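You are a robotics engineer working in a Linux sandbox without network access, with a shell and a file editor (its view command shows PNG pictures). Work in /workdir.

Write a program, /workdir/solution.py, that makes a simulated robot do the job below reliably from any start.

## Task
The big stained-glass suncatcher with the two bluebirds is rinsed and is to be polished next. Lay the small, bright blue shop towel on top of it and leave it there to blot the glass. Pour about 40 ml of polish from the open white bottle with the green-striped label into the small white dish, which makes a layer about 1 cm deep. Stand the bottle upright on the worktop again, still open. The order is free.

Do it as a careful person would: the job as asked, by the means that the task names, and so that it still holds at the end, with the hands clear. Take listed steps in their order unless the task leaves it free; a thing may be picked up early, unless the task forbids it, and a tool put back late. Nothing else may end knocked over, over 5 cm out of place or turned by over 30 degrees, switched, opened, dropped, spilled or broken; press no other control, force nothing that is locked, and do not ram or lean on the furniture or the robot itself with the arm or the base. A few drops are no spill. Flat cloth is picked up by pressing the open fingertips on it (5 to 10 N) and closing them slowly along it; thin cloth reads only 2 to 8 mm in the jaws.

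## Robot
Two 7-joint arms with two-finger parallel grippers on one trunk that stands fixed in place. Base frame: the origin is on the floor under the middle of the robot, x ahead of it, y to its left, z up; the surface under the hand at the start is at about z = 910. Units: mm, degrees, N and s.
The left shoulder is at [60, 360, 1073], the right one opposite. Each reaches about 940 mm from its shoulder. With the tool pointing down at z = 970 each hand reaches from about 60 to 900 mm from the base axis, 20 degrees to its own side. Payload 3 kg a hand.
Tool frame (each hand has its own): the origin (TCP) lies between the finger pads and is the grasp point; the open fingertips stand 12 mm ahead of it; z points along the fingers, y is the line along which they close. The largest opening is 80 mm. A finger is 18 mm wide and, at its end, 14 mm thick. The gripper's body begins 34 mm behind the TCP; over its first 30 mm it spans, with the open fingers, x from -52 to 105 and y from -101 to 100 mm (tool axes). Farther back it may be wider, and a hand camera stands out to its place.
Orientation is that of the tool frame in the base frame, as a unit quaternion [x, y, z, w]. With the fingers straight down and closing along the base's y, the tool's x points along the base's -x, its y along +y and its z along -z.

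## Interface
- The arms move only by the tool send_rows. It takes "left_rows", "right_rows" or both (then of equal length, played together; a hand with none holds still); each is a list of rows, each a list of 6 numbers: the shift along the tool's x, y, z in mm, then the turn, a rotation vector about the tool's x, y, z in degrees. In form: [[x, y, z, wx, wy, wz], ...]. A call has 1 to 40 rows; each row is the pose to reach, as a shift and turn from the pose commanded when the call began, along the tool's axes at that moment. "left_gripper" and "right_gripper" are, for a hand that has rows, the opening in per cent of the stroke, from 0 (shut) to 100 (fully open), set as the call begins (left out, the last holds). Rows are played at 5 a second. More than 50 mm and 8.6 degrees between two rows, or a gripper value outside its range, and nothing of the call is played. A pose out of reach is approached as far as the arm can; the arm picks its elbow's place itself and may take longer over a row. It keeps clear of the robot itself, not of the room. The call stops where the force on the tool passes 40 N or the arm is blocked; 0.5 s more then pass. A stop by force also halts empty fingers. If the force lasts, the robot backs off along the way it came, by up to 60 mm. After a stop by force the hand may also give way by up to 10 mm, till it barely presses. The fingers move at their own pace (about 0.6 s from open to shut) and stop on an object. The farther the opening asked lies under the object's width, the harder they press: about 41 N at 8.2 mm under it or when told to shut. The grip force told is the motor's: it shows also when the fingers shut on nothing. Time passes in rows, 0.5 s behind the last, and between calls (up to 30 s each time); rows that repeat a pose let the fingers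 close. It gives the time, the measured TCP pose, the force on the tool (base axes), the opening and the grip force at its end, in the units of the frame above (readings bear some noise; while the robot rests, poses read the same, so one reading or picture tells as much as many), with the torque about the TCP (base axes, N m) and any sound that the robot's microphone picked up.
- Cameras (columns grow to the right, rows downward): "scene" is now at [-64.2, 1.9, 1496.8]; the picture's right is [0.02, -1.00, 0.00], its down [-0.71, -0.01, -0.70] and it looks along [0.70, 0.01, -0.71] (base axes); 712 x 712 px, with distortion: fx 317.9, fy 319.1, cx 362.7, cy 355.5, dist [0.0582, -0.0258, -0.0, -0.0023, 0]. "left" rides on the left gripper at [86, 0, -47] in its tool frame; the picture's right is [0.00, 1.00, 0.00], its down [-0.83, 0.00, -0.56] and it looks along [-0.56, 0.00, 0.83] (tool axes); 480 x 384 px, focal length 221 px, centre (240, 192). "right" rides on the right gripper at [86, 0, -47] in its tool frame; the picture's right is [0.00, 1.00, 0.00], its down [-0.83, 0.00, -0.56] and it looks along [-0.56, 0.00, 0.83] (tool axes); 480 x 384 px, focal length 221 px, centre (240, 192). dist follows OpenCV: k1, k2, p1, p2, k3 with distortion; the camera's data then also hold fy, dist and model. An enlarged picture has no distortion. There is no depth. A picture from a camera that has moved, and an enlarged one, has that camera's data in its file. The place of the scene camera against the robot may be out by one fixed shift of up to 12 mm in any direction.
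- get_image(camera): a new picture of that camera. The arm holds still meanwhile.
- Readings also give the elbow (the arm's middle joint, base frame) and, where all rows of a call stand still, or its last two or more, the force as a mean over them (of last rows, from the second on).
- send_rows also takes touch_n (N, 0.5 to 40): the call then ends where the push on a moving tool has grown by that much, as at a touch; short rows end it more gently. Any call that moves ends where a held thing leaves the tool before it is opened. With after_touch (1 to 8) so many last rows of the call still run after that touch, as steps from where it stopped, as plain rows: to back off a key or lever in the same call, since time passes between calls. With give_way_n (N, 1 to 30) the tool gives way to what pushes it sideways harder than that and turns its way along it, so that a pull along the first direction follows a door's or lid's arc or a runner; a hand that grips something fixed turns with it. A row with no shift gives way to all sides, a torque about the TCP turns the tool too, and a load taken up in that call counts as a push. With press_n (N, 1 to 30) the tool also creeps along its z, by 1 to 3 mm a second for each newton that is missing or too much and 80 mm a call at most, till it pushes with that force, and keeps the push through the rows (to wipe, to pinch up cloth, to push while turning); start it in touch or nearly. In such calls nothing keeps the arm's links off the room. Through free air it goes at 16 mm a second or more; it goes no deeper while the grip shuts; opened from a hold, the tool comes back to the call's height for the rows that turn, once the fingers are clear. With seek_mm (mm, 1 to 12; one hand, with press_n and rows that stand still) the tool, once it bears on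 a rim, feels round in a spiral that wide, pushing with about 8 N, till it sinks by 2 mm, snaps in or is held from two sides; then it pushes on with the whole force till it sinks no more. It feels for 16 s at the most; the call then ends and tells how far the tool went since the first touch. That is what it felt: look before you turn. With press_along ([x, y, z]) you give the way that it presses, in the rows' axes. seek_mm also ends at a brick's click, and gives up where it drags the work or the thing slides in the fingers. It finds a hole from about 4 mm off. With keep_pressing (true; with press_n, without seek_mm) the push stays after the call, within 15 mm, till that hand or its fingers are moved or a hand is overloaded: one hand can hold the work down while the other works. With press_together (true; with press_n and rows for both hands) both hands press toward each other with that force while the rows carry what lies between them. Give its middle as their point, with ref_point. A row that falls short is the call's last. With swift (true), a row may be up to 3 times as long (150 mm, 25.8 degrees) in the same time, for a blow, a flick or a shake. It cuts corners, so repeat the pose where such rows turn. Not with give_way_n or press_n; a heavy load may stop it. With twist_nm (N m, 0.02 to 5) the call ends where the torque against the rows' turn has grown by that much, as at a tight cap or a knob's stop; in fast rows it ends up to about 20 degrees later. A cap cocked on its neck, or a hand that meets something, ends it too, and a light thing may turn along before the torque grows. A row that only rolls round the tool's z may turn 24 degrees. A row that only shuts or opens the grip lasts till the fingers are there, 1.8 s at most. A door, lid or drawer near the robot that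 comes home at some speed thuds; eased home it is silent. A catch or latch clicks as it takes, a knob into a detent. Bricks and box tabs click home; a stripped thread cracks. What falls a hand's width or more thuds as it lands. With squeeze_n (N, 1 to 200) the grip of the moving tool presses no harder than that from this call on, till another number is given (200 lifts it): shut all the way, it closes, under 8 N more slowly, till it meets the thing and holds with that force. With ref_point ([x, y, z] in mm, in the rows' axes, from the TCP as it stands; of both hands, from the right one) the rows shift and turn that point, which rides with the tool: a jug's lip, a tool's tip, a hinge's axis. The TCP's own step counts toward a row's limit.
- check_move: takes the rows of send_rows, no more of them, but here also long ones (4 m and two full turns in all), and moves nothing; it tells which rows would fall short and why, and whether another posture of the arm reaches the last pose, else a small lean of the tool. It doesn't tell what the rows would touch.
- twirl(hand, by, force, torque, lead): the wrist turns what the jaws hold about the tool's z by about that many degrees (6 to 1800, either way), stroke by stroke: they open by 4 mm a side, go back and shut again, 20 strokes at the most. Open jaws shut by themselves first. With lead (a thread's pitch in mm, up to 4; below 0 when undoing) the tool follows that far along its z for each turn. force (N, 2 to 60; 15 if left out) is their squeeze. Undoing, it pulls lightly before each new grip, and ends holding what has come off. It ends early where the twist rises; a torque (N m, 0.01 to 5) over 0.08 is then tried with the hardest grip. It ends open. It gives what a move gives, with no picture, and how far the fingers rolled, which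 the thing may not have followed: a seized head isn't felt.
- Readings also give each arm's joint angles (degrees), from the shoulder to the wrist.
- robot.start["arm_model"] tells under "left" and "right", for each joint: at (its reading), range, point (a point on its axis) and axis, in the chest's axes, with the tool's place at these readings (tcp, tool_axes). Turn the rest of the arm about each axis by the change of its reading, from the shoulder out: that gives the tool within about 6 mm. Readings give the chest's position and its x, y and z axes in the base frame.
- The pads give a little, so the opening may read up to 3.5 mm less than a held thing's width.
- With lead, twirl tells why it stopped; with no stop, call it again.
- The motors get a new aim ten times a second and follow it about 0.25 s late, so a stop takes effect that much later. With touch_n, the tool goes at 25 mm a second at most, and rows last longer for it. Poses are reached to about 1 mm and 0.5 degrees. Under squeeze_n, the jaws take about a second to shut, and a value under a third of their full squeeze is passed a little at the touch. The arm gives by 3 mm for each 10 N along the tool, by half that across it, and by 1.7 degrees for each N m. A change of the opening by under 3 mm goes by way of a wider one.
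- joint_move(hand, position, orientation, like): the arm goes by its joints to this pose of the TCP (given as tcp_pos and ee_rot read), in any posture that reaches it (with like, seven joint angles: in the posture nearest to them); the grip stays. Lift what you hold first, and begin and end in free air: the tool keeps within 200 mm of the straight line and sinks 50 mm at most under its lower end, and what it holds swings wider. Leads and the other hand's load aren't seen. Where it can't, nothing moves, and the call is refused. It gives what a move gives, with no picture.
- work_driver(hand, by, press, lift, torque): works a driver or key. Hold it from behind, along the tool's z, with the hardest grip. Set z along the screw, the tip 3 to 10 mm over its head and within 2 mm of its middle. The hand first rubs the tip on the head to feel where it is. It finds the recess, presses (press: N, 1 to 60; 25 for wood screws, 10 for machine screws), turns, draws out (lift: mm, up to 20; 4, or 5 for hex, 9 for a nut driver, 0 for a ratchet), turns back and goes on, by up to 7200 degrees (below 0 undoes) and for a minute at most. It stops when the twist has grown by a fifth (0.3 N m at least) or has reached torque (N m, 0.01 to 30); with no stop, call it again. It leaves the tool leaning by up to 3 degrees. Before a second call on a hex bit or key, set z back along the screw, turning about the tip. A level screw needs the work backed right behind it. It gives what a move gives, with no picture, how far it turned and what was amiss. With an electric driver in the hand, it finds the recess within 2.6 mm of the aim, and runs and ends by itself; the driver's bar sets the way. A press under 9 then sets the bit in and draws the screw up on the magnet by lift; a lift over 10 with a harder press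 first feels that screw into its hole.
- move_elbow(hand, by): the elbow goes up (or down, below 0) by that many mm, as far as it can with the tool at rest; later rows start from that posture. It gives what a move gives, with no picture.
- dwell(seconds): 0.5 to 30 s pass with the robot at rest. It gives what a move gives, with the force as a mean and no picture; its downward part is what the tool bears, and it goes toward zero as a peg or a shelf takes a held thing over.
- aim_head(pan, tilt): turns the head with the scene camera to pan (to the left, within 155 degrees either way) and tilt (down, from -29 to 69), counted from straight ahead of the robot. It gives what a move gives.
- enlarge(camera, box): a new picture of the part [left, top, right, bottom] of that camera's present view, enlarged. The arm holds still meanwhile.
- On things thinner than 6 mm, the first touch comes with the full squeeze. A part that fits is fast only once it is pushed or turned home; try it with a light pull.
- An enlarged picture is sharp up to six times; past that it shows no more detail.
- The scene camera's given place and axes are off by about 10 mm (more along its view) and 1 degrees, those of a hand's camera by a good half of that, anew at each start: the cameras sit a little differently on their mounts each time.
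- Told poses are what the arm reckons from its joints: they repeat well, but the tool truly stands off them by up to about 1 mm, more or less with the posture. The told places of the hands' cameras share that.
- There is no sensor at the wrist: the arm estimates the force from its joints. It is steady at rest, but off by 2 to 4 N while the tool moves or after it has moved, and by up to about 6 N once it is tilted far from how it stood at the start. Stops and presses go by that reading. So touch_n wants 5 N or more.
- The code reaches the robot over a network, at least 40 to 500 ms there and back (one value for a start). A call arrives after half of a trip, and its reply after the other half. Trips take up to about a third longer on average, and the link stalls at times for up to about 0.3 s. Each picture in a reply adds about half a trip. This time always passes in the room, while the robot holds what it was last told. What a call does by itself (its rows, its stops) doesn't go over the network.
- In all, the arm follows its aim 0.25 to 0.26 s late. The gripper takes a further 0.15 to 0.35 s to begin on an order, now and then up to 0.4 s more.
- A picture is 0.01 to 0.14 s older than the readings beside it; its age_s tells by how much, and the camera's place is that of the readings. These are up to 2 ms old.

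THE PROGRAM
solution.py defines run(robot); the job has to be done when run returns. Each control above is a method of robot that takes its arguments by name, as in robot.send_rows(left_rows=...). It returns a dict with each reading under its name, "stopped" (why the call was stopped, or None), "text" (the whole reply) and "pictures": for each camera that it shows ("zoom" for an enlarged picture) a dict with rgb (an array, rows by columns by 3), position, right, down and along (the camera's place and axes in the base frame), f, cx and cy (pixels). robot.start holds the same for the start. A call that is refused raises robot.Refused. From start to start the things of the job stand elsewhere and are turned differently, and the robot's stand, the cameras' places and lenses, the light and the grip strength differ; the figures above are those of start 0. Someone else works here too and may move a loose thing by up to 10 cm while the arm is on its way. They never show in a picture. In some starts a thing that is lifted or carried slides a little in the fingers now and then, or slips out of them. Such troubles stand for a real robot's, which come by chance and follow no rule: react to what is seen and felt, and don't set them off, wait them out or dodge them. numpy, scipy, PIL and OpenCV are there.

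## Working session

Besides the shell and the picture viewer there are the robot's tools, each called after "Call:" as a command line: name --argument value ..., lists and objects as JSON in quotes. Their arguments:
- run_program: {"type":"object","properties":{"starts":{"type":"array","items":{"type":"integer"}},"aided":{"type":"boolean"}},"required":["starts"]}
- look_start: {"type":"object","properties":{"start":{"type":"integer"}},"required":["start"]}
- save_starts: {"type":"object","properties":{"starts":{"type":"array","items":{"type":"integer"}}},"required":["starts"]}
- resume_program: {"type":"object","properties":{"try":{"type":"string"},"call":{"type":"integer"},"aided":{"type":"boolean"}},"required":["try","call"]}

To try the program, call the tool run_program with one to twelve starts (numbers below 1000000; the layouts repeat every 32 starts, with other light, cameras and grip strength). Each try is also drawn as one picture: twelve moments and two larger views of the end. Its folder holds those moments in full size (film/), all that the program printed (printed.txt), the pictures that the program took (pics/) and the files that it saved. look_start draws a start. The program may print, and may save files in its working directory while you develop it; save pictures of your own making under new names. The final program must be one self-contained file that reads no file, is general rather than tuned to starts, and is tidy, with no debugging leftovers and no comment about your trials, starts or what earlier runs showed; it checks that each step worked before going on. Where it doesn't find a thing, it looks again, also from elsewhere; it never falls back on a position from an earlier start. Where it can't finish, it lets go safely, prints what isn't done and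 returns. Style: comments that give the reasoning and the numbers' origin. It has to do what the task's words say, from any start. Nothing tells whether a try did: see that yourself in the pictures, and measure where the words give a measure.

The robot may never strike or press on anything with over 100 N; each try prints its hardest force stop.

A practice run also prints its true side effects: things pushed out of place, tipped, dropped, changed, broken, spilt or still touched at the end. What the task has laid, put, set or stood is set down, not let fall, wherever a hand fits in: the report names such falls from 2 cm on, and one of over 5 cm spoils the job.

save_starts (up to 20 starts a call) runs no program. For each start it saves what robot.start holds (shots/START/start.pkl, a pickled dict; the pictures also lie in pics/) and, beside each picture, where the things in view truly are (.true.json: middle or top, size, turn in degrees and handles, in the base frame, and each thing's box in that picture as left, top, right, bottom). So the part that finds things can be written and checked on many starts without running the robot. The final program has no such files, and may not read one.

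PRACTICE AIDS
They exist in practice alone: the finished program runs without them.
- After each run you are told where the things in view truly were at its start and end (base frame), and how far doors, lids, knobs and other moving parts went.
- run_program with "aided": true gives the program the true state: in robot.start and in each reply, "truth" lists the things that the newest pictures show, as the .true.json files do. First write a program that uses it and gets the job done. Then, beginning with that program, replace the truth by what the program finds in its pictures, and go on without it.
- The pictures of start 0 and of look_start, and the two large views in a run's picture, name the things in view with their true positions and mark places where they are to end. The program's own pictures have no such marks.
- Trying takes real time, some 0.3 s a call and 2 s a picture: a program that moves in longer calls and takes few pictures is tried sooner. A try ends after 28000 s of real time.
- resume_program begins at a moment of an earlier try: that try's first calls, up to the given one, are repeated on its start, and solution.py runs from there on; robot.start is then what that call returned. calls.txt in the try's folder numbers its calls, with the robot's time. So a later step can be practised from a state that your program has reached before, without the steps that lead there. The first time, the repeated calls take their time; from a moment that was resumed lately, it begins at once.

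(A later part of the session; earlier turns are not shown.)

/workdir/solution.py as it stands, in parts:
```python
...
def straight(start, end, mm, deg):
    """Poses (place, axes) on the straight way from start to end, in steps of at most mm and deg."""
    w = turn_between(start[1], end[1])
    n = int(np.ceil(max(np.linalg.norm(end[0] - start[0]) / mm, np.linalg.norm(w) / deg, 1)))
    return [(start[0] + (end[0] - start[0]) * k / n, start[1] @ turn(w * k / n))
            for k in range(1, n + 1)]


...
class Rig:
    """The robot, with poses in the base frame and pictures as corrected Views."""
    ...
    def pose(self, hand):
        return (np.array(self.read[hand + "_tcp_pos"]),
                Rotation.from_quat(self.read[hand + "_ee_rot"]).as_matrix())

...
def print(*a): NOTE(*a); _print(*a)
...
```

Call:
run_program --starts '[96,98,100,101,102,105,107,111,113,114,116,118]'

```text
start 96: the program ran to its end; ended at 302 s after 203 calls; force stops 0; side effects: none; picture: runs/025_start96/film.png
truly, at the start (base frame, mm): shop towel middle [911.0, -14.0, 919.0], its own corners [[841.0, 64.0, 916.0], [846.0, -98.0, 922.0], [984.0, -77.0, 937.0], [981.0, 60.0, 925.0]], 82% lying open; bluebird suncatcher middle [713.0, -232.0, 923.0], turned -88.0 degrees; polish bottle middle [405.0, 330.0, 984.0], turned -76.0 degrees; polish dish middle [423.0, 234.0, 933.0], turned 7.0 degrees; granite worktop top [630.0, 572.0, 910.0], turned -90.0 degrees; mixer tap spout middle [752.0, -425.0, 1188.0], turned to 0.0 degrees (shut 0.0, open 60.0); fresh paper towel middle [877.0, -150.0, 1393.0], its own corners [[859.0, -37.0, 1289.0], [858.0, -263.0, 1289.0], [945.0, -263.0, 1446.0], [945.0, -37.0, 1446.0]], 42% lying open; tap lever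 middle [840.0, -485.0, 989.0], turned to 0.0 degrees (shut 0.0, open 40.0); heart suncatcher middle [593.0, 520.0, 912.0], turned -82.0 degrees; stained paper towel middle [685.0, 95.0, 911.0], its own corners [[543.0, 205.0, 910.0], [549.0, -22.0, 911.0], [827.0, -15.0, 912.0], [821.0, 212.0, 911.0]], 100% lying open; stained paper towel middle [690.0, 332.0, 911.0], its own corners [[554.0, 449.0, 910.0], [548.0, 222.0, 910.0], [826.0, 214.0, 911.0], [832.0, 442.0, 910.0]], 100% lying open; polish bottle cap middle [400.0, 0.0, 918.0], turned -90.0 degrees; star suncatcher middle [747.0, 523.0, 912.0], turned -76.0 degrees
truly, at the end (base frame, mm): shop towel middle [699.0, -227.0, 934.0], its own corners [[611.0, -176.0, 939.0], [643.0, -302.0, 934.0], [782.0, -289.0, 929.0], [746.0, -141.0, 944.0]], 77% lying open; bluebird suncatcher middle [713.0, -232.0, 923.0], turned -88.0 degrees; polish bottle middle [406.0, 330.0, 984.0], turned -76.0 degrees; polish dish middle [424.0, 215.0, 933.0], turned 4.0 degrees; granite worktop top [630.0, 572.0, 910.0], turned -90.0 degrees; bottle cap middle [536.0, -758.0, 939.0], turned -152.0 degrees; mixer tap spout middle [752.0, -425.0, 1188.0], turned to 0.0 degrees (shut 0.0, open 60.0)
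truly, parts that move: mixer tap spout turns from 0 (shut) to 60 (open) degrees: 0 at the start, 0 to 0 on the way, 0 at the end; tap lever turns from 0 (shut) to 40 (open) degrees: 0 at the start, 0 to 0 on the way, 0 at the end; towel unit drawer slides from 0 (shut) to 475 (open) mm: 0 at the start, 0 to 0 on the way, 0 at the end; supply unit drawer slides from 0 (shut) to 475 (open) mm: 0 at the start, 0 to 0 on the way, 0 at the end
Done: pouring the polish and standing the bottle up again
Done: laying the towel on the suncatcher
The dish holds about 40 ml.
plan 1.04 right 99.0 135.0 [ | 0.0 | at 82.0 True | 0.0 | at 86.5 True | 22.8 | at 88.9 True | 39.6

start 98: the program ran to its end; ended at 308 s after 202 calls; force stops 0; side effects: none; picture: runs/025_start98/film.png
truly, at the start (base frame, mm): shop towel middle [861.0, -14.0, 919.0], its own corners [[791.0, 64.0, 916.0], [796.0, -98.0, 922.0], [934.0, -77.0, 937.0], [931.0, 60.0, 925.0]], 82% lying open; bluebird suncatcher middle [663.0, -232.0, 923.0], turned -88.0 degrees; polish bottle middle [296.0, 161.0, 984.0], turned 11.0 degrees; polish dish middle [292.0, 304.0, 933.0], turned -162.0 degrees; granite worktop top [580.0, 572.0, 910.0], turned -90.0 degrees; fresh paper towel middle [827.0, -150.0, 1393.0], its own corners [[809.0, -37.0, 1289.0], [808.0, -263.0, 1289.0], [895.0, -263.0, 1446.0], [895.0, -37.0, 1446.0]], 42% lying open; stained paper towel middle [640.0, 332.0, 911.0], its own corners [[504.0, 450.0, 910.0], [498.0, 222.0, 910.0], [776.0, 214.0, 911.0], [782.0, 442.0, 910.0]], 100% lying open; mixer tap spout middle [702.0, -425.0, 1188.0], turned to 0.0 degrees (shut 0.0, open 60.0); polish bottle cap middle [350.0, 0.0, 918.0], turned -90.0 degrees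; heart suncatcher middle [543.0, 520.0, 912.0], turned -82.0 degrees; stained paper towel middle [635.0, 95.0, 911.0], its own corners [[493.0, 205.0, 910.0], [499.0, -22.0, 911.0], [777.0, -15.0, 912.0], [771.0, 212.0, 911.0]], 100% lying open; star suncatcher middle [697.0, 523.0, 912.0], turned -76.0 degrees; leaf suncatcher middle [569.0, 634.0, 912.0], turned -96.0 degrees
truly, at the end (base frame, mm): shop towel middle [650.0, -226.0, 934.0], its own corners [[560.0, -179.0, 939.0], [598.0, -304.0, 934.0], [736.0, -282.0, 929.0], [693.0, -137.0, 944.0]], 77% lying open; bluebird suncatcher middle [663.0, -232.0, 923.0], turned -88.0 degrees; polish bottle middle [294.0, 161.0, 984.0], turned 1.0 degrees; polish dish middle [292.0, 304.0, 933.0], turned -162.0 degrees; granite worktop top [580.0, 572.0, 910.0], turned -90.0 degrees; mixer tap spout middle [702.0, -425.0, 1188.0], turned to 0.0 degrees (shut 0.0, open 60.0); bottle cap middle [486.0, -758.0, 939.0], turned -152.0 degrees
truly, parts that move: mixer tap spout turns from 0 (shut) to 60 (open) degrees: 0 at the start, 0 to 0 on the way, 0 at the end; towel unit drawer slides from 0 (shut) to 475 (open) mm: 0 at the start, 0 to 0 on the way, 0 at the end; tap lever turns from 0 (shut) to 40 (open) degrees: 0 at the start, 0 to 0 on the way, 0 at the end; supply unit drawer slides from 0 (shut) to 475 (open) mm: 0 at the start, 0 to 0 on the way, 0 at the end
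The bottle slid in the fingers; gripping it anew.
Done: pouring the polish and standing the bottle up again
Done: laying the towel on the suncatcher
The dish holds about 44 ml.
plan 0.67 right 165.0 165.0  | 0.0 | at 82.0 True | 0.8 | at 86.5 True | 13.2 | at 90.2 True | 44.4

start 100: the program ran to its end; ended at 398 s after 288 calls; force stops 0; side effects: none; picture: runs/025_start100/film.png
truly, at the start (base frame, mm): shop towel middle [911.0, 36.0, 919.0], its own corners [[841.0, 114.0, 916.0], [846.0, -48.0, 922.0], [984.0, -27.0, 937.0], [981.0, 110.0, 925.0]], 82% lying open; bluebird suncatcher middle [713.0, -182.0, 923.0], turned -88.0 degrees; polish bottle middle [339.0, 167.0, 984.0], turned -2.0 degrees; polish dish middle [462.0, 682.0, 933.0], turned 160.0 degrees; granite worktop top [630.0, 622.0, 910.0], turned -90.0 degrees; polish bottle cap middle [400.0, 50.0, 918.0], turned -90.0 degrees; heart suncatcher middle [593.0, 570.0, 912.0], turned -82.0 degrees; stained paper towel middle [685.0, 145.0, 911.0], its own corners [[543.0, 255.0, 910.0], [549.0, 28.0, 911.0], [827.0, 35.0, 912.0], [821.0, 262.0, 911.0]], 100% lying open; fresh paper towel middle [877.0, -100.0, 1393.0], its own corners [[859.0, 13.0, 1289.0], [858.0, -213.0, 1289.0], [945.0, -213.0, 1446.0], [945.0, 13.0, 1446.0]], 42% lying open; stained paper towel middle [690.0, 382.0, 911.0], its own corners [[554.0, 499.0, 910.0], [548.0, 272.0, 910.0], [826.0, 264.0, 911.0], [832.0, 492.0, 910.0]], 100% lying open
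truly, at the end (base frame, mm): shop towel middle [708.0, -178.0, 933.0], its own corners [[632.0, -114.0, 947.0], [642.0, -245.0, 932.0], [781.0, -245.0, 924.0], [772.0, -105.0, 945.0]], 77% lying open; bluebird suncatcher middle [713.0, -182.0, 923.0], turned -88.0 degrees; polish bottle middle [340.0, 167.0, 984.0], turned 0.0 degrees; polish dish middle [462.0, 682.0, 933.0], turned 160.0 degrees; granite worktop top [630.0, 622.0, 910.0], turned -90.0 degrees; bottle cap middle [536.0, -708.0, 939.0], turned -152.0 degrees
truly, parts that move: towel unit drawer slides from 0 (shut) to 475 (open) mm: 0 at the start, 0 to 0 on the way, 0 at the end; mixer tap spout turns from 0 (shut) to 60 (open) degrees: 0 at the start, 0 to 0 on the way, 0 at the end; tap lever turns from 0 (shut) to 40 (open) degrees: 0 at the start, 0 to 0 on the way, 0 at the end; supply unit drawer slides from 0 (shut) to 475 (open) mm: 0 at the start, 0 to 0 on the way, 0 at the end
While laying the towel on the suncatcher: the right hand did not reach its pose.
While laying the towel on the suncatcher: the right hand did not reach its pose.
While laying the towel on the suncatcher: the right hand did not reach its pose.
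Done: pouring the polish and standing the bottle up again
Done: laying the towel on the suncatcher
The dish holds about 38 ml.
plan 1.2 left 105.0 105.0 [  | 0.4 | at 82.0 True | 0.0 | at 86.5 True | 20.8 | at 89.1 True | 38.4

start 101: the program ran to its end; ended at 250 s after 194 calls; force stops 0; side effects: none; picture: runs/025_start101/film.png
truly, at the start (base frame, mm): shop towel middle [861.0, -14.0, 919.0], its own corners [[791.0, 64.0, 916.0], [796.0, -98.0, 922.0], [934.0, -77.0, 937.0], [931.0, 60.0, 925.0]], 82% lying open; bluebird suncatcher middle [663.0, -232.0, 923.0], turned -88.0 degrees; polish bottle middle [369.0, 186.0, 984.0], turned 3.0 degrees; polish dish middle [395.0, 340.0, 933.0], turned 125.0 degrees; granite worktop top [580.0, 572.0, 910.0], turned -90.0 degrees; fresh paper towel middle [827.0, -150.0, 1393.0], its own corners [[809.0, -37.0, 1289.0], [808.0, -263.0, 1289.0], [895.0, -263.0, 1446.0], [895.0, -37.0, 1446.0]], 42% lying open; heart suncatcher middle [543.0, 520.0, 912.0], turned -82.0 degrees; stained paper towel middle [640.0, 332.0, 911.0], its own corners [[504.0, 450.0, 910.0], [498.0, 222.0, 910.0], [776.0, 214.0, 911.0], [782.0, 442.0, 910.0]], 100% lying open; stained paper towel middle [635.0, 95.0, 911.0], its own corners [[493.0, 205.0, 910.0], [499.0, -22.0, 911.0], [777.0, -15.0, 912.0], [771.0, 212.0, 911.0]], 100% lying open; polish bottle cap middle [350.0, 0.0, 918.0], turned -90.0 degrees; star suncatcher middle [697.0, 523.0, 912.0], turned -76.0 degrees; mixer tap spout middle [702.0, -425.0, 1188.0], turned to 0.0 degrees (shut 0.0, open 60.0); leaf suncatcher middle [569.0, 634.0, 912.0], turned -96.0 degrees; patina bottle cap middle [847.0, 250.0, 1053.0], turned -100.0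 degrees
truly, at the end (base frame, mm): shop towel middle [656.0, -225.0, 934.0], its own corners [[573.0, -166.0, 939.0], [594.0, -295.0, 935.0], [733.0, -292.0, 929.0], [710.0, -143.0, 945.0]], 77% lying open; bluebird suncatcher middle [663.0, -232.0, 923.0], turned -88.0 degrees; polish bottle middle [371.0, 186.0, 984.0], turned 3.0 degrees; polish dish middle [395.0, 340.0, 933.0], turned 125.0 degrees; granite worktop top [580.0, 572.0, 910.0], turned -90.0 degrees; mixer tap spout middle [702.0, -425.0, 1188.0], turned to 0.0 degrees (shut 0.0, open 60.0); bottle cap middle [486.0, -758.0, 939.0], turned -152.0 degrees
truly, parts that move: mixer tap spout turns from 0 (shut) to 60 (open) degrees: 0 at the start, 0 to 0 on the way, 0 at the end; towel unit drawer slides from 0 (shut) to 475 (open) mm: 0 at the start, 0 to 0 on the way, 0 at the end; tap lever turns from 0 (shut) to 40 (open) degrees: 0 at the start, 0 to 0 on the way, 0 at the end; supply unit drawer slides from 0 (shut) to 475 (open) mm: 0 at the start, 0 to 0 on the way, 0 at the end
Done: pouring the polish and standing the bottle up again
Done: laying the towel on the suncatcher
The dish holds about 37 ml.
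plan 0.92 right 135.0 135.0  | 2.0 | at 82.0 True | 2.4 | at 86.5 True | 23.6 | at 88.7 True | 36.8

start 102: the program ran to its end; ended at 292 s after 186 calls; force stops 0; side effects: none; picture: runs/025_start102/film.png
truly, at the start (base frame, mm): shop towel middle [911.0, -14.0, 919.0], its own corners [[841.0, 64.0, 916.0], [846.0, -98.0, 922.0], [984.0, -77.0, 937.0], [981.0, 60.0, 925.0]], 82% lying open; bluebird suncatcher middle [713.0, -232.0, 923.0], turned -88.0 degrees; polish bottle middle [471.0, 107.0, 984.0], turned 137.0 degrees; polish dish middle [348.0, 244.0, 933.0], turned -37.0 degrees; granite worktop top [630.0, 572.0, 910.0], turned -90.0 degrees; fresh paper towel middle [877.0, -150.0, 1393.0], its own corners [[859.0, -37.0, 1289.0], [858.0, -263.0, 1289.0], [945.0, -263.0, 1446.0], [945.0, -37.0, 1446.0]], 42% lying open; mixer tap spout middle [752.0, -425.0, 1188.0], turned to 0.0 degrees (shut 0.0, open 60.0); stained paper towel middle [690.0, 332.0, 911.0], its own corners [[554.0, 449.0, 910.0], [548.0, 222.0, 910.0], [826.0, 214.0, 911.0], [832.0, 442.0, 910.0]], 100% lying open; stained paper towel middle [685.0, 95.0, 911.0], its own corners [[543.0, 205.0, 910.0], [549.0, -22.0, 911.0], [827.0, -15.0, 912.0], [821.0, 212.0, 911.0]], 100% lying open; polish bottle cap middle [400.0, 0.0, 918.0], turned -90.0 degrees; heart suncatcher middle [593.0, 520.0, 912.0], turned -82.0 degrees
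truly, at the end (base frame, mm): shop towel middle [704.0, -226.0, 934.0], its own corners [[623.0, -165.0, 942.0], [643.0, -298.0, 933.0], [782.0, -291.0, 927.0], [761.0, -147.0, 944.0]], 77% lying open; bluebird suncatcher middle [713.0, -232.0, 923.0], turned -88.0 degrees; polish bottle middle [470.0, 107.0, 984.0], turned 136.0 degrees; polish dish middle [348.0, 244.0, 933.0], turned -37.0 degrees; granite worktop top [630.0, 572.0, 910.0], turned -90.0 degrees; bottle cap middle [536.0, -758.0, 939.0], turned -152.0 degrees; mixer tap spout middle [752.0, -425.0, 1188.0], turned to 0.0 degrees (shut 0.0, open 60.0)
truly, parts that move: mixer tap spout turns from 0 (shut) to 60 (open) degrees: 0 at the start, 0 to 0 on the way, 0 at the end; towel unit drawer slides from 0 (shut) to 475 (open) mm: 0 at the start, 0 to 0 on the way, 0 at the end; tap lever turns from 0 (shut) to 40 (open) degrees: 0 at the start, 0 to 0 on the way, 0 at the end; supply unit drawer slides from 0 (shut) to 475 (open) mm: 0 at the start, 0 to 0 on the way, 0 at the end
Done: pouring the polish and standing the bottle up again
Done: laying the towel on the suncatcher
The dish holds about 40 ml.
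plan 1.14 right 114.0 150.0  | 0.8 | at 82.0 True | 0.8 | at 86.5 True | 18.8 | at 89.4 True | 39.6

start 105: the program ran to its end; ended at 336 s after 193 calls; force stops 0; side effects: none; picture: runs/025_start105/film.png
truly, at the start (base frame, mm): shop towel middle [911.0, -14.0, 919.0], its own corners [[841.0, 64.0, 916.0], [846.0, -98.0, 922.0], [984.0, -76.0, 937.0], [981.0, 60.0, 925.0]], 82% lying open; bluebird suncatcher middle [713.0, -232.0, 923.0], turned -88.0 degrees; polish bottle middle [493.0, 253.0, 984.0], turned -56.0 degrees; polish dish middle [467.0, 368.0, 933.0], turned -35.0 degrees; granite worktop top [629.0, 573.0, 910.0], turned -90.0 degrees; fresh paper towel middle [877.0, -150.0, 1393.0], its own corners [[859.0, -37.0, 1289.0], [858.0, -263.0, 1289.0], [945.0, -263.0, 1446.0], [945.0, -37.0, 1446.0]], 42% lying open; stained paper towel middle [690.0, 332.0, 911.0], its own corners [[554.0, 450.0, 910.0], [548.0, 222.0, 910.0], [826.0, 214.0, 911.0], [832.0, 442.0, 910.0]], 100% lying open; polish bottle cap middle [400.0, 0.0, 918.0], turned -90.0 degrees; heart suncatcher middle [593.0, 520.0, 912.0], turned -82.0 degrees; stained paper towel middle [685.0, 95.0, 911.0], its own corners [[543.0, 205.0, 910.0], [549.0, -22.0, 911.0], [827.0, -15.0, 912.0], [821.0, 212.0, 911.0]], 100% lying open; mixer tap spout middle [752.0, -425.0, 1188.0], turned to 0.0 degrees (shut 0.0, open 60.0); star suncatcher middle [747.0, 523.0, 912.0], turned -76.0 degrees; supply unit drawer middle [514.0, 480.0, 788.0], slid to 0.0 (shut 0.0, open 475.0)
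truly, at the end (base frame, mm): shop towel middle [703.0, -227.0, 933.0], its own corners [[616.0, -173.0, 937.0], [645.0, -300.0, 935.0], [784.0, -289.0, 926.0], [752.0, -141.0, 944.0]], 78% lying open; bluebird suncatcher middle [713.0, -232.0, 923.0], turned -88.0 degrees; polish bottle middle [492.0, 253.0, 984.0], turned -57.0 degrees; polish dish middle [467.0, 368.0, 933.0], turned -35.0 degrees; granite worktop top [629.0, 573.0, 910.0], turned -90.0 degrees; bottle cap middle [536.0, -758.0, 939.0], turned -152.0 degrees; mixer tap spout middle [752.0, -425.0, 1188.0], turned to 0.0 degrees (shut 0.0, open 60.0)
truly, parts that move: mixer tap spout turns from 0 (shut) to 60 (open) degrees: 0 at the start, 0 to 0 on the way, 0 at the end; supply unit drawer slides from 0 (shut) to 475 (open) mm: 0 at the start, 0 to 0 on the way, 0 at the end; towel unit drawer slides from 0 (shut) to 475 (open) mm: 0 at the start, 0 to 0 on the way, 0 at the end; tap lever turns from 0 (shut) to 40 (open) degrees: 0 at the start, 0 to 0 on the way, 0 at the end
Done: pouring the polish and standing the bottle up again
Done: laying the towel on the suncatcher
The dish holds about 39 ml.
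plan 1.02 left 120.0 120.0 [ | 1.6 | at 82.0 True | 0.8 | at 86.5 True | 23.2 | at 88.8 True | 38.8

start 107: the program ran to its end; ended at 241 s after 190 calls; force stops 0; side effects: none; picture: runs/025_start107/film.png
truly, at the start (base frame, mm): shop towel middle [911.0, -14.0, 919.0], its own corners [[841.0, 64.0, 916.0], [846.0, -98.0, 922.0], [984.0, -77.0, 937.0], [981.0, 60.0, 925.0]], 82% lying open; bluebird suncatcher middle [713.0, -232.0, 923.0], turned -88.0 degrees; polish bottle middle [455.0, 115.0, 984.0], turned 114.0 degrees; polish dish middle [389.0, 241.0, 933.0], turned -98.0 degrees; granite worktop top [630.0, 572.0, 910.0], turned -90.0 degrees; polish bottle cap middle [400.0, 0.0, 918.0], turned -90.0 degrees; heart suncatcher middle [593.0, 520.0, 912.0], turned -82.0 degrees; stained paper towel middle [690.0, 332.0, 911.0], its own corners [[554.0, 449.0, 910.0], [548.0, 222.0, 910.0], [826.0, 214.0, 911.0], [832.0, 442.0, 910.0]], 100% lying open; star suncatcher middle [747.0, 523.0, 912.0], turned -76.0 degrees; leaf suncatcher middle [619.0, 634.0, 912.0], turned -96.0 degrees; patina bottle cap middle [898.0, 250.0, 1053.0], turned -100.0 degrees; stained paper towel middle [685.0, 95.0, 911.0], its own corners [[543.0, 205.0, 910.0], [549.0, -22.0, 911.0], [827.0, -15.0, 912.0], [821.0, 212.0, 911.0]], 100% lying open; mixer tap spout middle [752.0, -425.0, 1188.0], turned to 0.0 degrees (shut 0.0, open 60.0); supply unit drawer middle [514.0, 480.0, 788.0], slid to 0.0 (shut 0.0, open 475.0); patina bottle middle [898.0, 250.0, 984.0], turned -100.0 degrees; fresh paper towel middle [877.0, -150.0, 1393.0], its own corners [[859.0, -37.0, 1289.0], [858.0, -263.0, 1289.0], [945.0, -263.0, 1446.0], [945.0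, -37.0, 1446.0]], 42% lying open
truly, at the end (base frame, mm): shop towel middle [701.0, -227.0, 934.0], its own corners [[614.0, -174.0, 938.0], [642.0, -298.0, 932.0], [781.0, -289.0, 931.0], [750.0, -142.0, 943.0]], 76% lying open; bluebird suncatcher middle [713.0, -232.0, 923.0], turned -88.0 degrees; polish bottle middle [456.0, 113.0, 984.0], turned 114.0 degrees; polish dish middle [389.0, 241.0, 933.0], turned -98.0 degrees; granite worktop top [630.0, 572.0, 910.0], turned -90.0 degrees; bottle cap middle [536.0, -758.0, 939.0], turned -152.0 degrees; mixer tap spout middle [752.0, -425.0, 1188.0], turned to 0.0 degrees (shut 0.0, open 60.0)
truly, parts that move: mixer tap spout turns from 0 (shut) to 60 (open) degrees: 0 at the start, 0 to 0 on the way, 0 at the end; supply unit drawer slides from 0 (shut) to 475 (open) mm: 0 at the start, 0 to 0 on the way, 0 at the end; towel unit drawer slides from 0 (shut) to 475 (open) mm: 0 at the start, 0 to 0 on the way, 0 at the end; tap lever turns from 0 (shut) to 40 (open) degrees: 0 at the start, 0 to 0 on the way, 0 at the end
Done: pouring the polish and standing the bottle up again
Done: laying the towel on the suncatcher
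The dish holds about 44 ml.
plan 1.09 right 117.0 135.0  | 1.2 | at 82.0 True | 2.4 | at 86.5 True | 23.2 | at 88.8 True | 44.0

start 111: the program ran to its end; ended at 249 s after 210 calls; force stops 0; side effects: none; picture: runs/025_start111/film.png
truly, at the start (base frame, mm): shop towel middle [911.0, -14.0, 919.0], its own corners [[841.0, 64.0, 916.0], [846.0, -98.0, 922.0], [984.0, -77.0, 937.0], [981.0, 60.0, 925.0]], 82% lying open; bluebird suncatcher middle [713.0, -232.0, 923.0], turned -88.0 degrees; polish bottle middle [349.0, 141.0, 984.0], turned 100.0 degrees; polish dish middle [357.0, 321.0, 933.0], turned 58.0 degrees; granite worktop top [630.0, 572.0, 910.0], turned -90.0 degrees; heart suncatcher middle [593.0, 520.0, 912.0], turned -82.0 degrees; polish bottle cap middle [400.0, 0.0, 918.0], turned -90.0 degrees; stained paper towel middle [690.0, 332.0, 911.0], its own corners [[554.0, 449.0, 910.0], [548.0, 222.0, 910.0], [826.0, 214.0, 911.0], [832.0, 442.0, 910.0]], 100% lying open; leaf suncatcher middle [619.0, 634.0, 912.0], turned -96.0 degrees; fresh paper towel middle [877.0, -150.0, 1393.0], its own corners [[859.0, -37.0, 1289.0], [858.0, -263.0, 1289.0], [945.0, -263.0, 1446.0], [945.0, -37.0, 1446.0]], 42% lying open; star suncatcher middle [747.0, 523.0, 912.0], turned -76.0 degrees; supply unit drawer middle [514.0, 480.0, 788.0], slid to 0.0 (shut 0.0, open 475.0); stained paper towel middle [685.0, 95.0, 911.0], its own corners [[543.0, 205.0, 910.0], [549.0, -22.0, 911.0], [827.0, -15.0, 912.0], [821.0, 212.0, 911.0]], 100% lying open
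truly, at the end (base frame, mm): shop towel middle [703.0, -226.0, 934.0], its own corners [[615.0, -173.0, 937.0], [645.0, -299.0, 931.0], [784.0, -286.0, 927.0], [751.0, -141.0, 943.0]], 76% lying open; bluebird suncatcher middle [713.0, -232.0, 923.0], turned -88.0 degrees; polish bottle middle [350.0, 139.0, 984.0], turned 100.0 degrees; polish dish middle [357.0, 321.0, 933.0], turned 58.0 degrees; granite worktop top [630.0, 572.0, 910.0], turned -90.0 degrees; bottle cap middle [536.0, -758.0, 939.0], turned -152.0 degrees; mixer tap spout middle [752.0, -425.0, 1188.0], turned to 0.0 degrees (shut 0.0, open 60.0)
truly, parts that move: supply unit drawer slides from 0 (shut) to 475 (open) mm: 0 at the start, 0 to 0 on the way, 0 at the end; mixer tap spout turns from 0 (shut) to 60 (open) degrees: 0 at the start, 0 to 0 on the way, 0 at the end; towel unit drawer slides from 0 (shut) to 475 (open) mm: 0 at the start, 0 to 0 on the way, 0 at the end; tap lever turns from 0 (shut) to 40 (open) degrees: 0 at the start, 0 to 0 on the way, 0 at the end
Done: pouring the polish and standing the bottle up again
Done: laying the towel on the suncatcher
The dish holds about 42 ml.
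plan 1.0 right 150.0 150.0 [ | 0.0 | at 82.0 True | 0.0 | at 86.5 True | 17.6 | at 89.6 True | 41.6

start 113: the program ran to its end; ended at 312 s after 206 calls; force stops 0; side effects: none; picture: runs/025_start113/film.png
truly, at the start (base frame, mm): shop towel middle [911.0, 36.0, 919.0], its own corners [[841.0, 114.0, 916.0], [846.0, -48.0, 922.0], [984.0, -26.0, 937.0], [981.0, 110.0, 925.0]], 82% lying open; bluebird suncatcher middle [713.0, -182.0, 923.0], turned -88.0 degrees; polish bottle middle [418.0, 289.0, 984.0], turned 15.0 degrees; polish dish middle [441.0, 499.0, 933.0], turned -65.0 degrees; granite worktop top [629.0, 622.0, 910.0], turned -90.0 degrees; fresh paper towel middle [877.0, -100.0, 1393.0], its own corners [[859.0, 13.0, 1289.0], [858.0, -213.0, 1289.0], [945.0, -213.0, 1446.0], [945.0, 13.0, 1446.0]], 42% lying open; heart suncatcher middle [593.0, 570.0, 912.0], turned -82.0 degrees; polish bottle cap middle [400.0, 50.0, 918.0], turned -90.0 degrees; mixer tap spout middle [752.0, -375.0, 1188.0], turned to 0.0 degrees (shut 0.0, open 60.0); stained paper towel middle [690.0, 382.0, 911.0], its own corners [[554.0, 500.0, 910.0], [548.0, 272.0, 910.0], [826.0, 264.0, 911.0], [832.0, 492.0, 910.0]], 100% lying open; stained paper towel middle [685.0, 145.0, 911.0], its own corners [[543.0, 255.0, 910.0], [549.0, 28.0, 911.0], [827.0, 35.0, 912.0], [821.0, 262.0, 911.0]], 100% lying open; leaf suncatcher middle [619.0, 685.0, 912.0], turned -96.0 degrees; supply unit drawer middle [514.0, 530.0, 788.0], slid to 0.0 (shut 0.0, open 475.0)
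truly, at the end (base frame, mm): shop towel middle [705.0, -178.0, 934.0], its own corners [[622.0, -121.0, 941.0], [646.0, -249.0, 930.0], [784.0, -239.0, 923.0], [760.0, -99.0, 944.0]], 74% lying open; bluebird suncatcher middle [713.0, -182.0, 923.0], turned -88.0 degrees; polish bottle middle [417.0, 290.0, 984.0], turned 16.0 degrees; polish dish middle [441.0, 499.0, 933.0], turned -65.0 degrees; granite worktop top [629.0, 622.0, 910.0], turned -90.0 degrees; bottle cap middle [536.0, -708.0, 939.0], turned -152.0 degrees
truly, parts that move: mixer tap spout turns from 0 (shut) to 60 (open) degrees: 0 at the start, 0 to 0 on the way, 0 at the end; supply unit drawer slides from 0 (shut) to 475 (open) mm: 0 at the start, 0 to 0 on the way, 0 at the end; towel unit drawer slides from 0 (shut) to 475 (open) mm: 0 at the start, 0 to 0 on the way, 0 at the end; tap lever turns from 0 (shut) to 40 (open) degrees: 0 at the start, 0 to 0 on the way, 0 at the end
Done: pouring the polish and standing the bottle up again
Done: laying the towel on the suncatcher
The dish holds about 41 ml.
plan 1.03 left 135.0 135.0 [ | 0.4 | at 82.0 True | 0.8 | at 86.5 True | 19.6 | at 89.3 True | 40.8

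start 114: the program ran to its end; ended at 289 s after 209 calls; force stops 0; side effects: none; picture: runs/025_start114/film.png
truly, at the start (base frame, mm): shop towel middle [911.0, -14.0, 919.0], its own corners [[841.0, 64.0, 916.0], [846.0, -98.0, 922.0], [984.0, -76.0, 937.0], [981.0, 60.0, 925.0]], 82% lying open; bluebird suncatcher middle [713.0, -232.0, 923.0], turned -88.0 degrees; polish bottle middle [501.0, 219.0, 984.0], turned -62.0 degrees; polish dish middle [477.0, 369.0, 933.0], turned -85.0 degrees; granite worktop top [629.0, 573.0, 910.0], turned -90.0 degrees; fresh paper towel middle [877.0, -150.0, 1393.0], its own corners [[859.0, -37.0, 1289.0], [858.0, -263.0, 1289.0], [945.0, -263.0, 1446.0], [945.0, -37.0, 1446.0]], 42% lying open; stained paper towel middle [690.0, 332.0, 911.0], its own corners [[554.0, 450.0, 910.0], [548.0, 222.0, 910.0], [826.0, 214.0, 911.0], [832.0, 442.0, 910.0]], 100% lying open; heart suncatcher middle [593.0, 520.0, 912.0], turned -82.0 degrees; polish bottle cap middle [400.0, 0.0, 918.0], turned -90.0 degrees; mixer tap spout middle [752.0, -425.0, 1188.0], turned to 0.0 degrees (shut 0.0, open 60.0)
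truly, at the end (base frame, mm): shop towel middle [709.0, -227.0, 934.0], its own corners [[635.0, -160.0, 948.0], [643.0, -296.0, 933.0], [783.0, -295.0, 926.0], [774.0, -156.0, 945.0]], 75% lying open; bluebird suncatcher middle [713.0, -232.0, 923.0], turned -88.0 degrees; polish bottle middle [501.0, 219.0, 984.0], turned -62.0 degrees; polish dish middle [477.0, 369.0, 933.0], turned -85.0 degrees; granite worktop top [629.0, 573.0, 910.0], turned -90.0 degrees; bottle cap middle [536.0, -758.0, 939.0], turned -152.0 degrees; mixer tap spout middle [752.0, -425.0, 1188.0], turned to 0.0 degrees (shut 0.0, open 60.0)
truly, parts that move: mixer tap spout turns from 0 (shut) to 60 (open) degrees: 0 at the start, 0 to 0 on the way, 0 at the end; towel unit drawer slides from 0 (shut) to 475 (open) mm: 0 at the start, 0 to 0 on the way, 0 at the end; tap lever turns from 0 (shut) to 40 (open) degrees: 0 at the start, 0 to 0 on the way, 0 at the end; supply unit drawer slides from 0 (shut) to 475 (open) mm: 0 at the start, 0 to 0 on the way, 0 at the end
Done: pouring the polish and standing the bottle up again
Done: laying the towel on the suncatcher
The dish holds about 40 ml.
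plan 1.05 left 102.0 120.0 [ | 1.2 | at 82.0 True | 1.6 | at 86.5 True | 21.2 | at 89.1 True | 40.0

start 116: the program ran to its end; ended at 272 s after 210 calls; force stops 0; side effects: none; picture: runs/025_start116/film.png
truly, at the start (base frame, mm): shop towel middle [861.0, -164.0, 919.0], its own corners [[791.0, -86.0, 916.0], [796.0, -248.0, 922.0], [934.0, -227.0, 937.0], [931.0, -90.0, 925.0]], 82% lying open; bluebird suncatcher middle [663.0, -382.0, 923.0], turned -88.0 degrees; polish bottle middle [265.0, -6.0, 984.0], turned -127.0 degrees; polish dish middle [385.0, 327.0, 933.0], turned -14.0 degrees; granite worktop top [580.0, 422.0, 910.0], turned -90.0 degrees; fresh paper towel middle [827.0, -300.0, 1393.0], its own corners [[808.0, -187.0, 1289.0], [808.0, -413.0, 1289.0], [895.0, -413.0, 1446.0], [895.0, -187.0, 1446.0]], 42% lying open; fresh paper towel middle [875.0, -300.0, 1380.0], its own corners [[895.0, -187.0, 1446.0], [895.0, -413.0, 1446.0], [810.0, -413.0, 1400.0], [810.0, -187.0, 1400.0]], 51% lying open; mixer tap spout middle [702.0, -575.0, 1188.0], turned to 0.0 degrees (shut 0.0, open 60.0); heart suncatcher middle [543.0, 370.0, 912.0], turned -82.0 degrees; stained paper towel middle [640.0, 182.0, 911.0], its own corners [[504.0, 300.0, 910.0], [498.0, 72.0, 910.0], [776.0, 64.0, 911.0], [782.0, 292.0, 910.0]], 100% lying open; star suncatcher middle [697.0, 373.0, 912.0], turned -76.0 degrees; patina bottle cap middle [885.0, 208.0, 1053.0], turned -100.0 degrees; leaf suncatcher middle [569.0, 484.0, 912.0], turned -96.0 degrees; stained paper towel middle [635.0, -55.0, 911.0], its own corners [[493.0, 55.0, 910.0], [499.0, -172.0, 911.0], [777.0, -165.0, 912.0], [771.0, 62.0, 911.0]], 100% lying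 open; diamond suncatcher middle [923.0, 130.0, 1434.0], turned -90.0 degrees; patina bottle middle [885.0, 208.0, 984.0], turned -100.0 degrees
truly, at the end (base frame, mm): shop towel middle [657.0, -377.0, 933.0], its own corners [[575.0, -315.0, 941.0], [596.0, -450.0, 934.0], [735.0, -444.0, 925.0], [714.0, -296.0, 944.0]], 78% lying open; bluebird suncatcher middle [663.0, -382.0, 923.0], turned -88.0 degrees; polish bottle middle [265.0, -7.0, 984.0], turned -127.0 degrees; polish dish middle [385.0, 327.0, 933.0], turned -14.0 degrees; granite worktop top [580.0, 422.0, 910.0], turned -90.0 degrees; mixer tap spout middle [702.0, -575.0, 1188.0], turned to 0.0 degrees (shut 0.0, open 60.0)
truly, parts that move: mixer tap spout turns from 0 (shut) to 60 (open) degrees: 0 at the start, 0 to 0 on the way, 0 at the end; towel unit drawer slides from 0 (shut) to 475 (open) mm: 0 at the start, 0 to 0 on the way, 0 at the end; supply unit drawer slides from 0 (shut) to 475 (open) mm: 0 at the start, 0 to 0 on the way, 0 at the end; tap lever turns from 0 (shut) to 40 (open) degrees: 0 at the start, 0 to 0 on the way, 0 at the end
Done: pouring the polish and standing the bottle up again
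Done: laying the towel on the suncatcher
The dish holds about 40 ml.
plan 0.95 right 135.0 135.0  | 0.8 | at 82.0 True | 0.4 | at 86.5 True | 22.0 | at 89.0 True | 39.6

start 118: the program ran to its end; ended at 271 s after 198 calls; force stops 0; side effects: none; picture: runs/025_start118/film.png
truly, at the start (base frame, mm): shop towel middle [911.0, -14.0, 919.0], its own corners [[841.0, 64.0, 916.0], [846.0, -98.0, 922.0], [984.0, -77.0, 937.0], [981.0, 60.0, 925.0]], 82% lying open; bluebird suncatcher middle [713.0, -232.0, 923.0], turned -88.0 degrees; polish bottle middle [452.0, 149.0, 984.0], turned -82.0 degrees; polish dish middle [370.0, 356.0, 933.0], turned 135.0 degrees; granite worktop top [630.0, 572.0, 910.0], turned -90.0 degrees; mixer tap spout middle [752.0, -425.0, 1188.0], turned to 0.0 degrees (shut 0.0, open 60.0); fresh paper towel middle [877.0, -150.0, 1393.0], its own corners [[859.0, -37.0, 1289.0], [858.0, -263.0, 1289.0], [945.0, -263.0, 1446.0], [945.0, -37.0, 1446.0]], 42% lying open; polish bottle cap middle [400.0, 0.0, 918.0], turned -90.0 degrees; stained paper towel middle [685.0, 95.0, 911.0], its own corners [[543.0, 205.0, 910.0], [549.0, -22.0, 911.0], [827.0, -15.0, 912.0], [821.0, 212.0, 911.0]], 100% lying open; heart suncatcher middle [593.0, 520.0, 912.0], turned -82.0 degrees; stained paper towel middle [690.0, 332.0, 911.0], its own corners [[554.0, 449.0, 910.0], [548.0, 222.0, 910.0], [826.0, 214.0, 911.0], [832.0, 442.0, 910.0]], 100% lying open; tap lever middle [840.0, -485.0, 989.0], turned to 0.0 degrees (shut 0.0, open 40.0)
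truly, at the end (base frame, mm): shop towel middle [701.0, -228.0, 934.0], its own corners [[615.0, -172.0, 940.0], [645.0, -305.0, 936.0], [784.0, -291.0, 931.0], [751.0, -141.0, 943.0]], 78% lying open; bluebird suncatcher middle [713.0, -232.0, 923.0], turned -88.0 degrees; polish bottle middle [451.0, 149.0, 984.0], turned -82.0 degrees; polish dish middle [370.0, 356.0, 933.0], turned 135.0 degrees; granite worktop top [630.0, 572.0, 910.0], turned -90.0 degrees; bottle cap middle [536.0, -758.0, 939.0], turned -152.0 degrees; mixer tap spout middle [752.0, -425.0, 1188.0], turned to 0.0 degrees (shut 0.0, open 60.0)
truly, parts that move: mixer tap spout turns from 0 (shut) to 60 (open) degrees: 0 at the start, 0 to 0 on the way, 0 at the end; tap lever turns from 0 (shut) to 40 (open) degrees: 0 at the start, 0 to 0 on the way, 0 at the end; towel unit drawer slides from 0 (shut) to 475 (open) mm: 0 at the start, 0 to 0 on the way, 0 at the end; supply unit drawer slides from 0 (shut) to 475 (open) mm: 0 at the start, 0 to 0 on the way, 0 at the end
Done: pouring the polish and standing the bottle up again
Done: laying the towel on the suncatcher
The dish holds about 43 ml.
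plan 0.81 right 135.0 135.0  | 1.2 | at 82.0 True | 2.4 | at 86.5 True | 19.6 | at 89.3 True | 42.8
```

```bash
cd /workdir && echo == 96 && grep -vE "^(ring|slide)" runs/025_start96/notes.txt | cut -c1-120 | head -60; echo == 100 && grep -vE "^(ring|slide|sight)" runs/025_start100/notes.txt | cut -c1-120 | head -40
```

```text
== 96
fix right [ 1.8  0.  -3.8 -0.5 -0.4  0.1] [ -0.8   8.7 -13.9  -0.4   0.5   0.1]
done? [904.4 -12.  925. ] 21828.0 [ 702.8 -232.1  925. ]
towel [912.6 -13.8 922. ] 20544.0
towel [915.8 -14.3 922. ] 18964.0
touch [865.2 -33.7 927.2]
pinch 2.2
heart [ 702.9 -232.2  925. ]
pinch 2.2
heart None
done? [ 715.8 -231.6  925. ] 19360.0 [ 702.9 -232.2  925. ]
sight scene (26.0, 148.0) [403.  331.1 910. ] 0.91
sight scene (45.0, 46.0) [422.1 235.1 910. ] 0.74
plan 1.04 right 99.0 135.0 [ 72.7   6.  -21.3 106.5  92.5  46.2  73.5]
sight right (26.0, 148.0) [405.3 329.3 910. ] 0.7
sight right (26.0, 148.0) [405.3 329.8 910. ] 0.76
sight right (26.0, 148.0) [404.9 331.  910. ] 0.75
sight right (26.0, 148.0) [405.4 330.5 910. ] 0.65
last look [405.8 330.  910. ] 0.8649215
sight scene (45.0, 46.0) [417.4 238.2 910. ] 0.27
sight scene (45.0, 46.0) [417.6 238.2 910. ] 0.27
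sight scene (45.0, 46.0) [325.  148.1 910. ] 0.17
sight scene (45.0, 46.0) [439.1 335.9 910. ] 0.12
sight scene (45.0, 46.0) [301.1 266.4 910. ] 0.15
sight scene (45.0, 46.0) [419.1 239.5 910. ] 0.58
sight scene (45.0, 46.0) [419.1 239.4 910. ] 0.76
sight scene (45.0, 46.0) [419.1 239.5 910. ] 0.76
sight right (45.0, 46.0) [418.3 240.5 910. ] 0.66
GAUGE 0.0
below 0.29
GAUGE at 82.0 True
sight right (45.0, 46.0) [418.2 240.6 910. ] 0.66
GAUGE 0.0
below 0.27
GAUGE at 86.5 True
sight right (45.0, 46.0) [418.1 240.5 910. ] 0.64
GAUGE 22.8
below 0.27
GAUGE at 88.9 True
sight right (45.0, 46.0) [418.2 240.5 910. ] 0.63
GAUGE 39.6
down 0.2 [2.1, 0.3, -0.5] 
sight scene (26.0, 148.0) [403.7 331.4 910. ] 0.91
sight scene (45.0, 46.0) [423.1 216.  910. ] 0.69
Done: pouring the polish and standing the bottle up again
heart None
done? [ 715.8 -231.5  925. ] 19396.0 [ 702.9 -232.2  925. ]
Done: laying the towel on the suncatcher
The dish holds about 40 ml.
== 100
fix right [ 8.7 -2.9  9.9 -0.1  0.4  0.3] [-5.6 -8.6  1.2 -0.5  1.4 -0.1]
done? [903.6  35.9 925. ] 21992.0 [ 701.4 -182.2  925. ]
towel [912.3  35.5 922. ] 20476.0
towel [915.5  36.1 922. ] 18884.0
While laying the towel on the suncatcher: the right hand did not reach its pose.
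heart [ 700.9 -182.4  925. ]
done? [903.4  35.7 925. ] 21960.0 [ 700.9 -182.4  925. ]
towel [912.   35.8 922. ] 20460.0
towel [914.3  36.1 922. ] 19468.0
While laying the towel on the suncatcher: the right hand did not reach its pose.
heart [ 701.2 -181.6  925. ]
done? [900.7  35.8 925. ] 22764.0 [ 701.2 -181.6  925. ]
towel [911.5  35.8 922. ] 21672.0
towel [912.5  36.4 922. ] 21180.0
While laying the towel on the suncatcher: the right hand did not reach its pose.
heart [ 701.  -180.8  925. ]
done? [900.4  36.7 925. ] 23004.0 [ 701.  -180.8  925. ]
towel [911.1  35.5 922. ] 21812.0
towel [912.6  36.7 922. ] 21324.0
touch [862.7  16.5 926. ]
pinch 1.9
heart [ 702.9 -182.3  925. ]
pinch 1.9
heart None
done? [ 719.1 -181.2  925. ] 19024.0 [ 702.9 -182.3  925. ]
plan 1.2 left 105.0 105.0 [ 58.3  15.6  -1.3  86.4 -33.6 147.7 -34.4]
fix left [ 2.6  0.1 -3.6 -0.2 -0.2 -0. ] [-3.6 -8.  -1.2 -0.5  1.4 -0.1]
last look [339.  165.8 910. ] 0.83365756
GAUGE 0.4
below 0.28
GAUGE at 82.0 True
GAUGE 0.0
below 0.32
GAUGE at 86.5 True
GAUGE 20.8
below 0.32
GAUGE at 89.1 True
GAUGE 38.4
down 0.1 [1.8, -0.1, -0.5] 
Done: pouring the polish and standing the bottle up again
```

```bash
cd /workdir && head -c 600 runs/025_start100/calls.txt; echo; sed -n 18,60p runs/025_start100/calls.txt | cut -c1-150
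```

```text
1 1.4 s send_rows
2 3.0 s send_rows
3 4.0 s send_rows
4 8.3 s send_rows
5 8.4 s get_image
6 8.6 s enlarge
7 13.4 s send_rows
8 13.6 s get_image
9 16.5 s send_rows
10 16.6 s get_image
11 21.5 s send_rows
12 21.7 s get_image
13 24.6 s send_rows
14 24.7 s get_image
15 28.4 s send_rows
16 29.2 s send_rows
17 33.5 s send_rows
18 33.6 s get_image
19 33.9 s get_image
20 34.9 s send_rows
21 39.0 s joint_move
22 42.4 s send_rows
23 42.5 s get_image
24 44.7 s send_rows
25 44.8 s get_image
26 46.5 s send_rows
27 47.3 s send_rows
28 49.0 s send_rows
29 52.0 s send_rows
30 57.0 s joint_move
31 57.8 s send_
18 33.6 s get_image
19 33.9 s get_image
20 34.9 s send_rows
21 39.0 s joint_move
22 42.4 s send_rows
23 42.5 s get_image
24 44.7 s send_rows
25 44.8 s get_image
26 46.5 s send_rows
27 47.3 s send_rows
28 49.0 s send_rows
29 52.0 s send_rows
30 57.0 s joint_move
31 57.8 s send_rows
32 60.9 s send_rows
33 61.0 s get_image
34 61.3 s get_image
35 62.2 s send_rows
36 66.1 s joint_move
37 69.5 s send_rows
38 69.6 s get_image
39 71.1 s send_rows
40 71.3 s get_image
41 73.3 s send_rows
42 76.5 s send_rows
43 78.4 s send_rows
44 82.0 s send_rows
45 87.6 s joint_move
46 88.4 s send_rows
47 91.5 s send_rows
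48 91.6 s get_image
49 91.9 s get_image
50 92.9 s send_rows
51 96.7 s joint_move
52 100.1 s send_rows
53 100.2 s get_image
54 102.3 s send_rows
55 102.4 s get_image
56 104.0 s send_rows
57 106.2 s send_rows
58 107.9 s send_rows
59 111.6 s send_rows
60 117.1 s joint_move
```

```bash
cd /workdir && cp solution.py v/solution_025.py && cat src/*.py > solution.py && cat >> solution.py <<'EOF'

def NOTE(*a): pass
def run(robot):
    np.set_printoptions(precision=1,suppress=True)
    rig=Rig.__new__(Rig); rig.robot=robot; rig.read=dict(robot.start)
    print('start',robot.start['text'][:700])
    h='right'; place,axes=rig.pose(h)
    goal=np.array([place[0],place[1],916.0])
    rows=rig.rows(h,straight((place,axes),(goal,axes),5,7))
    print('check',robot.check_move(right_rows=rows)['text'][:400])
    r=robot.send_rows(right_rows=rows,touch_n=6)
    print('stopped',r['stopped']); print(r['text'][:1000])
EOF
```

```text
(no output)
```

Call:
resume_program --try "025_start100" --call 26

```text
start 100: the program ran to its end; ended at 48 s after 2 calls; force stops 0; side effects: none; picture: runs/026_start100/film.png
truly, at the start (base frame, mm): shop towel middle [911.0, 36.0, 919.0], its own corners [[841.0, 114.0, 916.0], [846.0, -48.0, 922.0], [984.0, -27.0, 937.0], [981.0, 110.0, 925.0]], 82% lying open; bluebird suncatcher middle [713.0, -182.0, 923.0], turned -88.0 degrees; polish bottle middle [339.0, 167.0, 984.0], turned -2.0 degrees; polish dish middle [462.0, 682.0, 933.0], turned 160.0 degrees; granite worktop top [630.0, 622.0, 910.0], turned -90.0 degrees; polish bottle cap middle [400.0, 50.0, 918.0], turned -90.0 degrees; heart suncatcher middle [593.0, 570.0, 912.0], turned -82.0 degrees; stained paper towel middle [685.0, 145.0, 911.0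], its own corners [[543.0, 255.0, 910.0], [549.0, 28.0, 911.0], [827.0, 35.0, 912.0], [821.0, 262.0, 911.0]], 100% lying open; fresh paper towel middle [877.0, -100.0, 1393.0], its own corners [[859.0, 13.0, 1289.0], [858.0, -213.0, 1289.0], [945.0, -213.0, 1446.0], [945.0, 13.0, 1446.0]], 42% lying open; stained paper towel middle [690.0, 382.0, 911.0], its own corners [[554.0, 499.0, 910.0], [548.0, 272.0, 910.0], [826.0, 264.0, 911.0], [832.0, 492.0, 910.0]], 100% lying open
truly, at the end (base frame, mm): shop towel middle [911.0, 36.0, 919.0], its own corners [[841.0, 114.0, 916.0], [846.0, -48.0, 922.0], [984.0, -27.0, 937.0], [981.0, 110.0, 925.0]], 82% lying open; bluebird suncatcher middle [713.0, -182.0, 923.0], turned -88.0 degrees; polish bottle middle [339.0, 167.0, 984.0], turned -2.0 degrees; polish dish middle [462.0, 682.0, 933.0], turned 160.0 degrees; granite worktop top [630.0, 622.0, 910.0], turned -90.0 degrees; brush pot middle [940.0, 152.0, 960.0], turned -90.0 degrees; stained paper towel middle [685.0, 145.0, 911.0], its own corners [[543.0, 255.0, 910.0], [549.0, 28.0, 911.0], [827.0, 35.0, 912.0], [821.0, 262.0, 911.0]], 100% lying open; patina bottle middle [935.0, 404.0, 984.0], turned -100.0 degrees; patina bottle cap middle [935.0, 404.0, 1053.0], turned -100.0 degrees; towel unit drawer middle [514.0, 130.0, 788.0], slid to 0.0 (shut 0.0, open 475.0); stained paper towel middle [690.0, 382.0, 911.0], its own corners [[554.0, 499.0, 910.0], [548.0, 272.0, 910.0], [826.0, 264.0, 911.0], [832.0, 492.0, 910.0]], 100% lying open; fresh paper towel middle [877.0, -100.0, 1393.0], its own corners [[859.0, 13.0, 1289.0], [858.0, -213.0, 1289.0], [945.0, -213.0, 1446.0], [945.0, 13.0, 1446.0]], 42% lying open
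truly, parts that move: towel unit drawer slides from 0 (shut) to 475 (open) mm: 0 at the start, 0 to 0 on the way, 0 at the end; mixer tap spout turns from 0 (shut) to 60 (open) degrees: 0 at the start, 0 to 0 on the way, 0 at the end
start t: 46.5
left_tcp_pos: [380.1, 619.8, 1330.1]
left_ee_rot: [0.0, 1.0, 0.0, 0.0]
left_wrist_force: [0.6, -0.3, -0.6]
left_torque: [-0.19, 0.05, -0.05]
left_opening: 80.0
left_grasp_force: 0.0
left_joint angles: [-9.5, -24.3, -21.2, 103.1, -8.7, 99.6, -30.5]
left_elbow: [-4.1, 380.0, 1393.0]
right_tcp_pos: [862.4, 15.0, 964.5]
right_ee_rot: [0.97, -0.001, 0.244, -0.001]
right_wrist_force: [0.4, -0.1, -1.5]
right_torque: [0.08, -0.14, -0.21]
right_opening: 44.2
right_grasp_force: 0.0
right_joint angles: [26.2, 73.4, 3.6, 24.6, -18.5, 57.4, -146.8]
right_elbow: [351.0, -211.0, 1084.0]
right joints allow a turn about the tool's z of: [0.0, 0.0]
chest position: [0.3, -0.1, 1073.1]
chest axes: [[1.0
check right hand would fall short: row 1 (row 1: the arm is stretched; short by 5.0 mm and 0.0 degrees; another posture of the arm reaches the last pose)
stopped None
t: 47.5
left_tcp_pos: [379.9, 619.9, 1330.1]
left_ee_rot: [0.0, 1.0, 0.0, 0.0]
left_wrist_force: [0.4, -0.9, -0.2]
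left_torque: [0.07, 0.14, -0.02]
left_opening: 80.0
left_grasp_force: 0.1
left_joint angles: [-9.5, -24.3, -21.3, 103.1, -8.7, 99.6, -30.5]
left_elbow: [-4.1, 380.0, 1393.0]
right_tcp_pos: [862.4, 15.2, 964.8]
right_ee_rot: [0.97, -0.001, 0.244, -0.001]
right_wrist_force: [0.8, -0.9, -0.7]
right_torque: [0.09, -0.02, -0.12]
right_opening: 44.2
right_grasp_force: 0.1
right_joint angles: [26.1, 72.4, 3.6, 26.6, -18.7, 56.6, -146.5]
right_elbow: [350.0, -212.2, 1090.1]
right hand out of reach, approached as far as the arm can: row 1 (row 1: the arm is stretched; short by 5.0 mm and 0.0 degrees)
right joints allow a turn about the tool's z of: [270.0, -60.0]
chest position: [0.2, -0.1, 1073.1]
chest axes: [[1.0, 0.0, 0.0], [0.0, 1.0, 0.0], [0.0, 0.0, 1.0]]
head pan, tilt: [11.5, 47.8]
```

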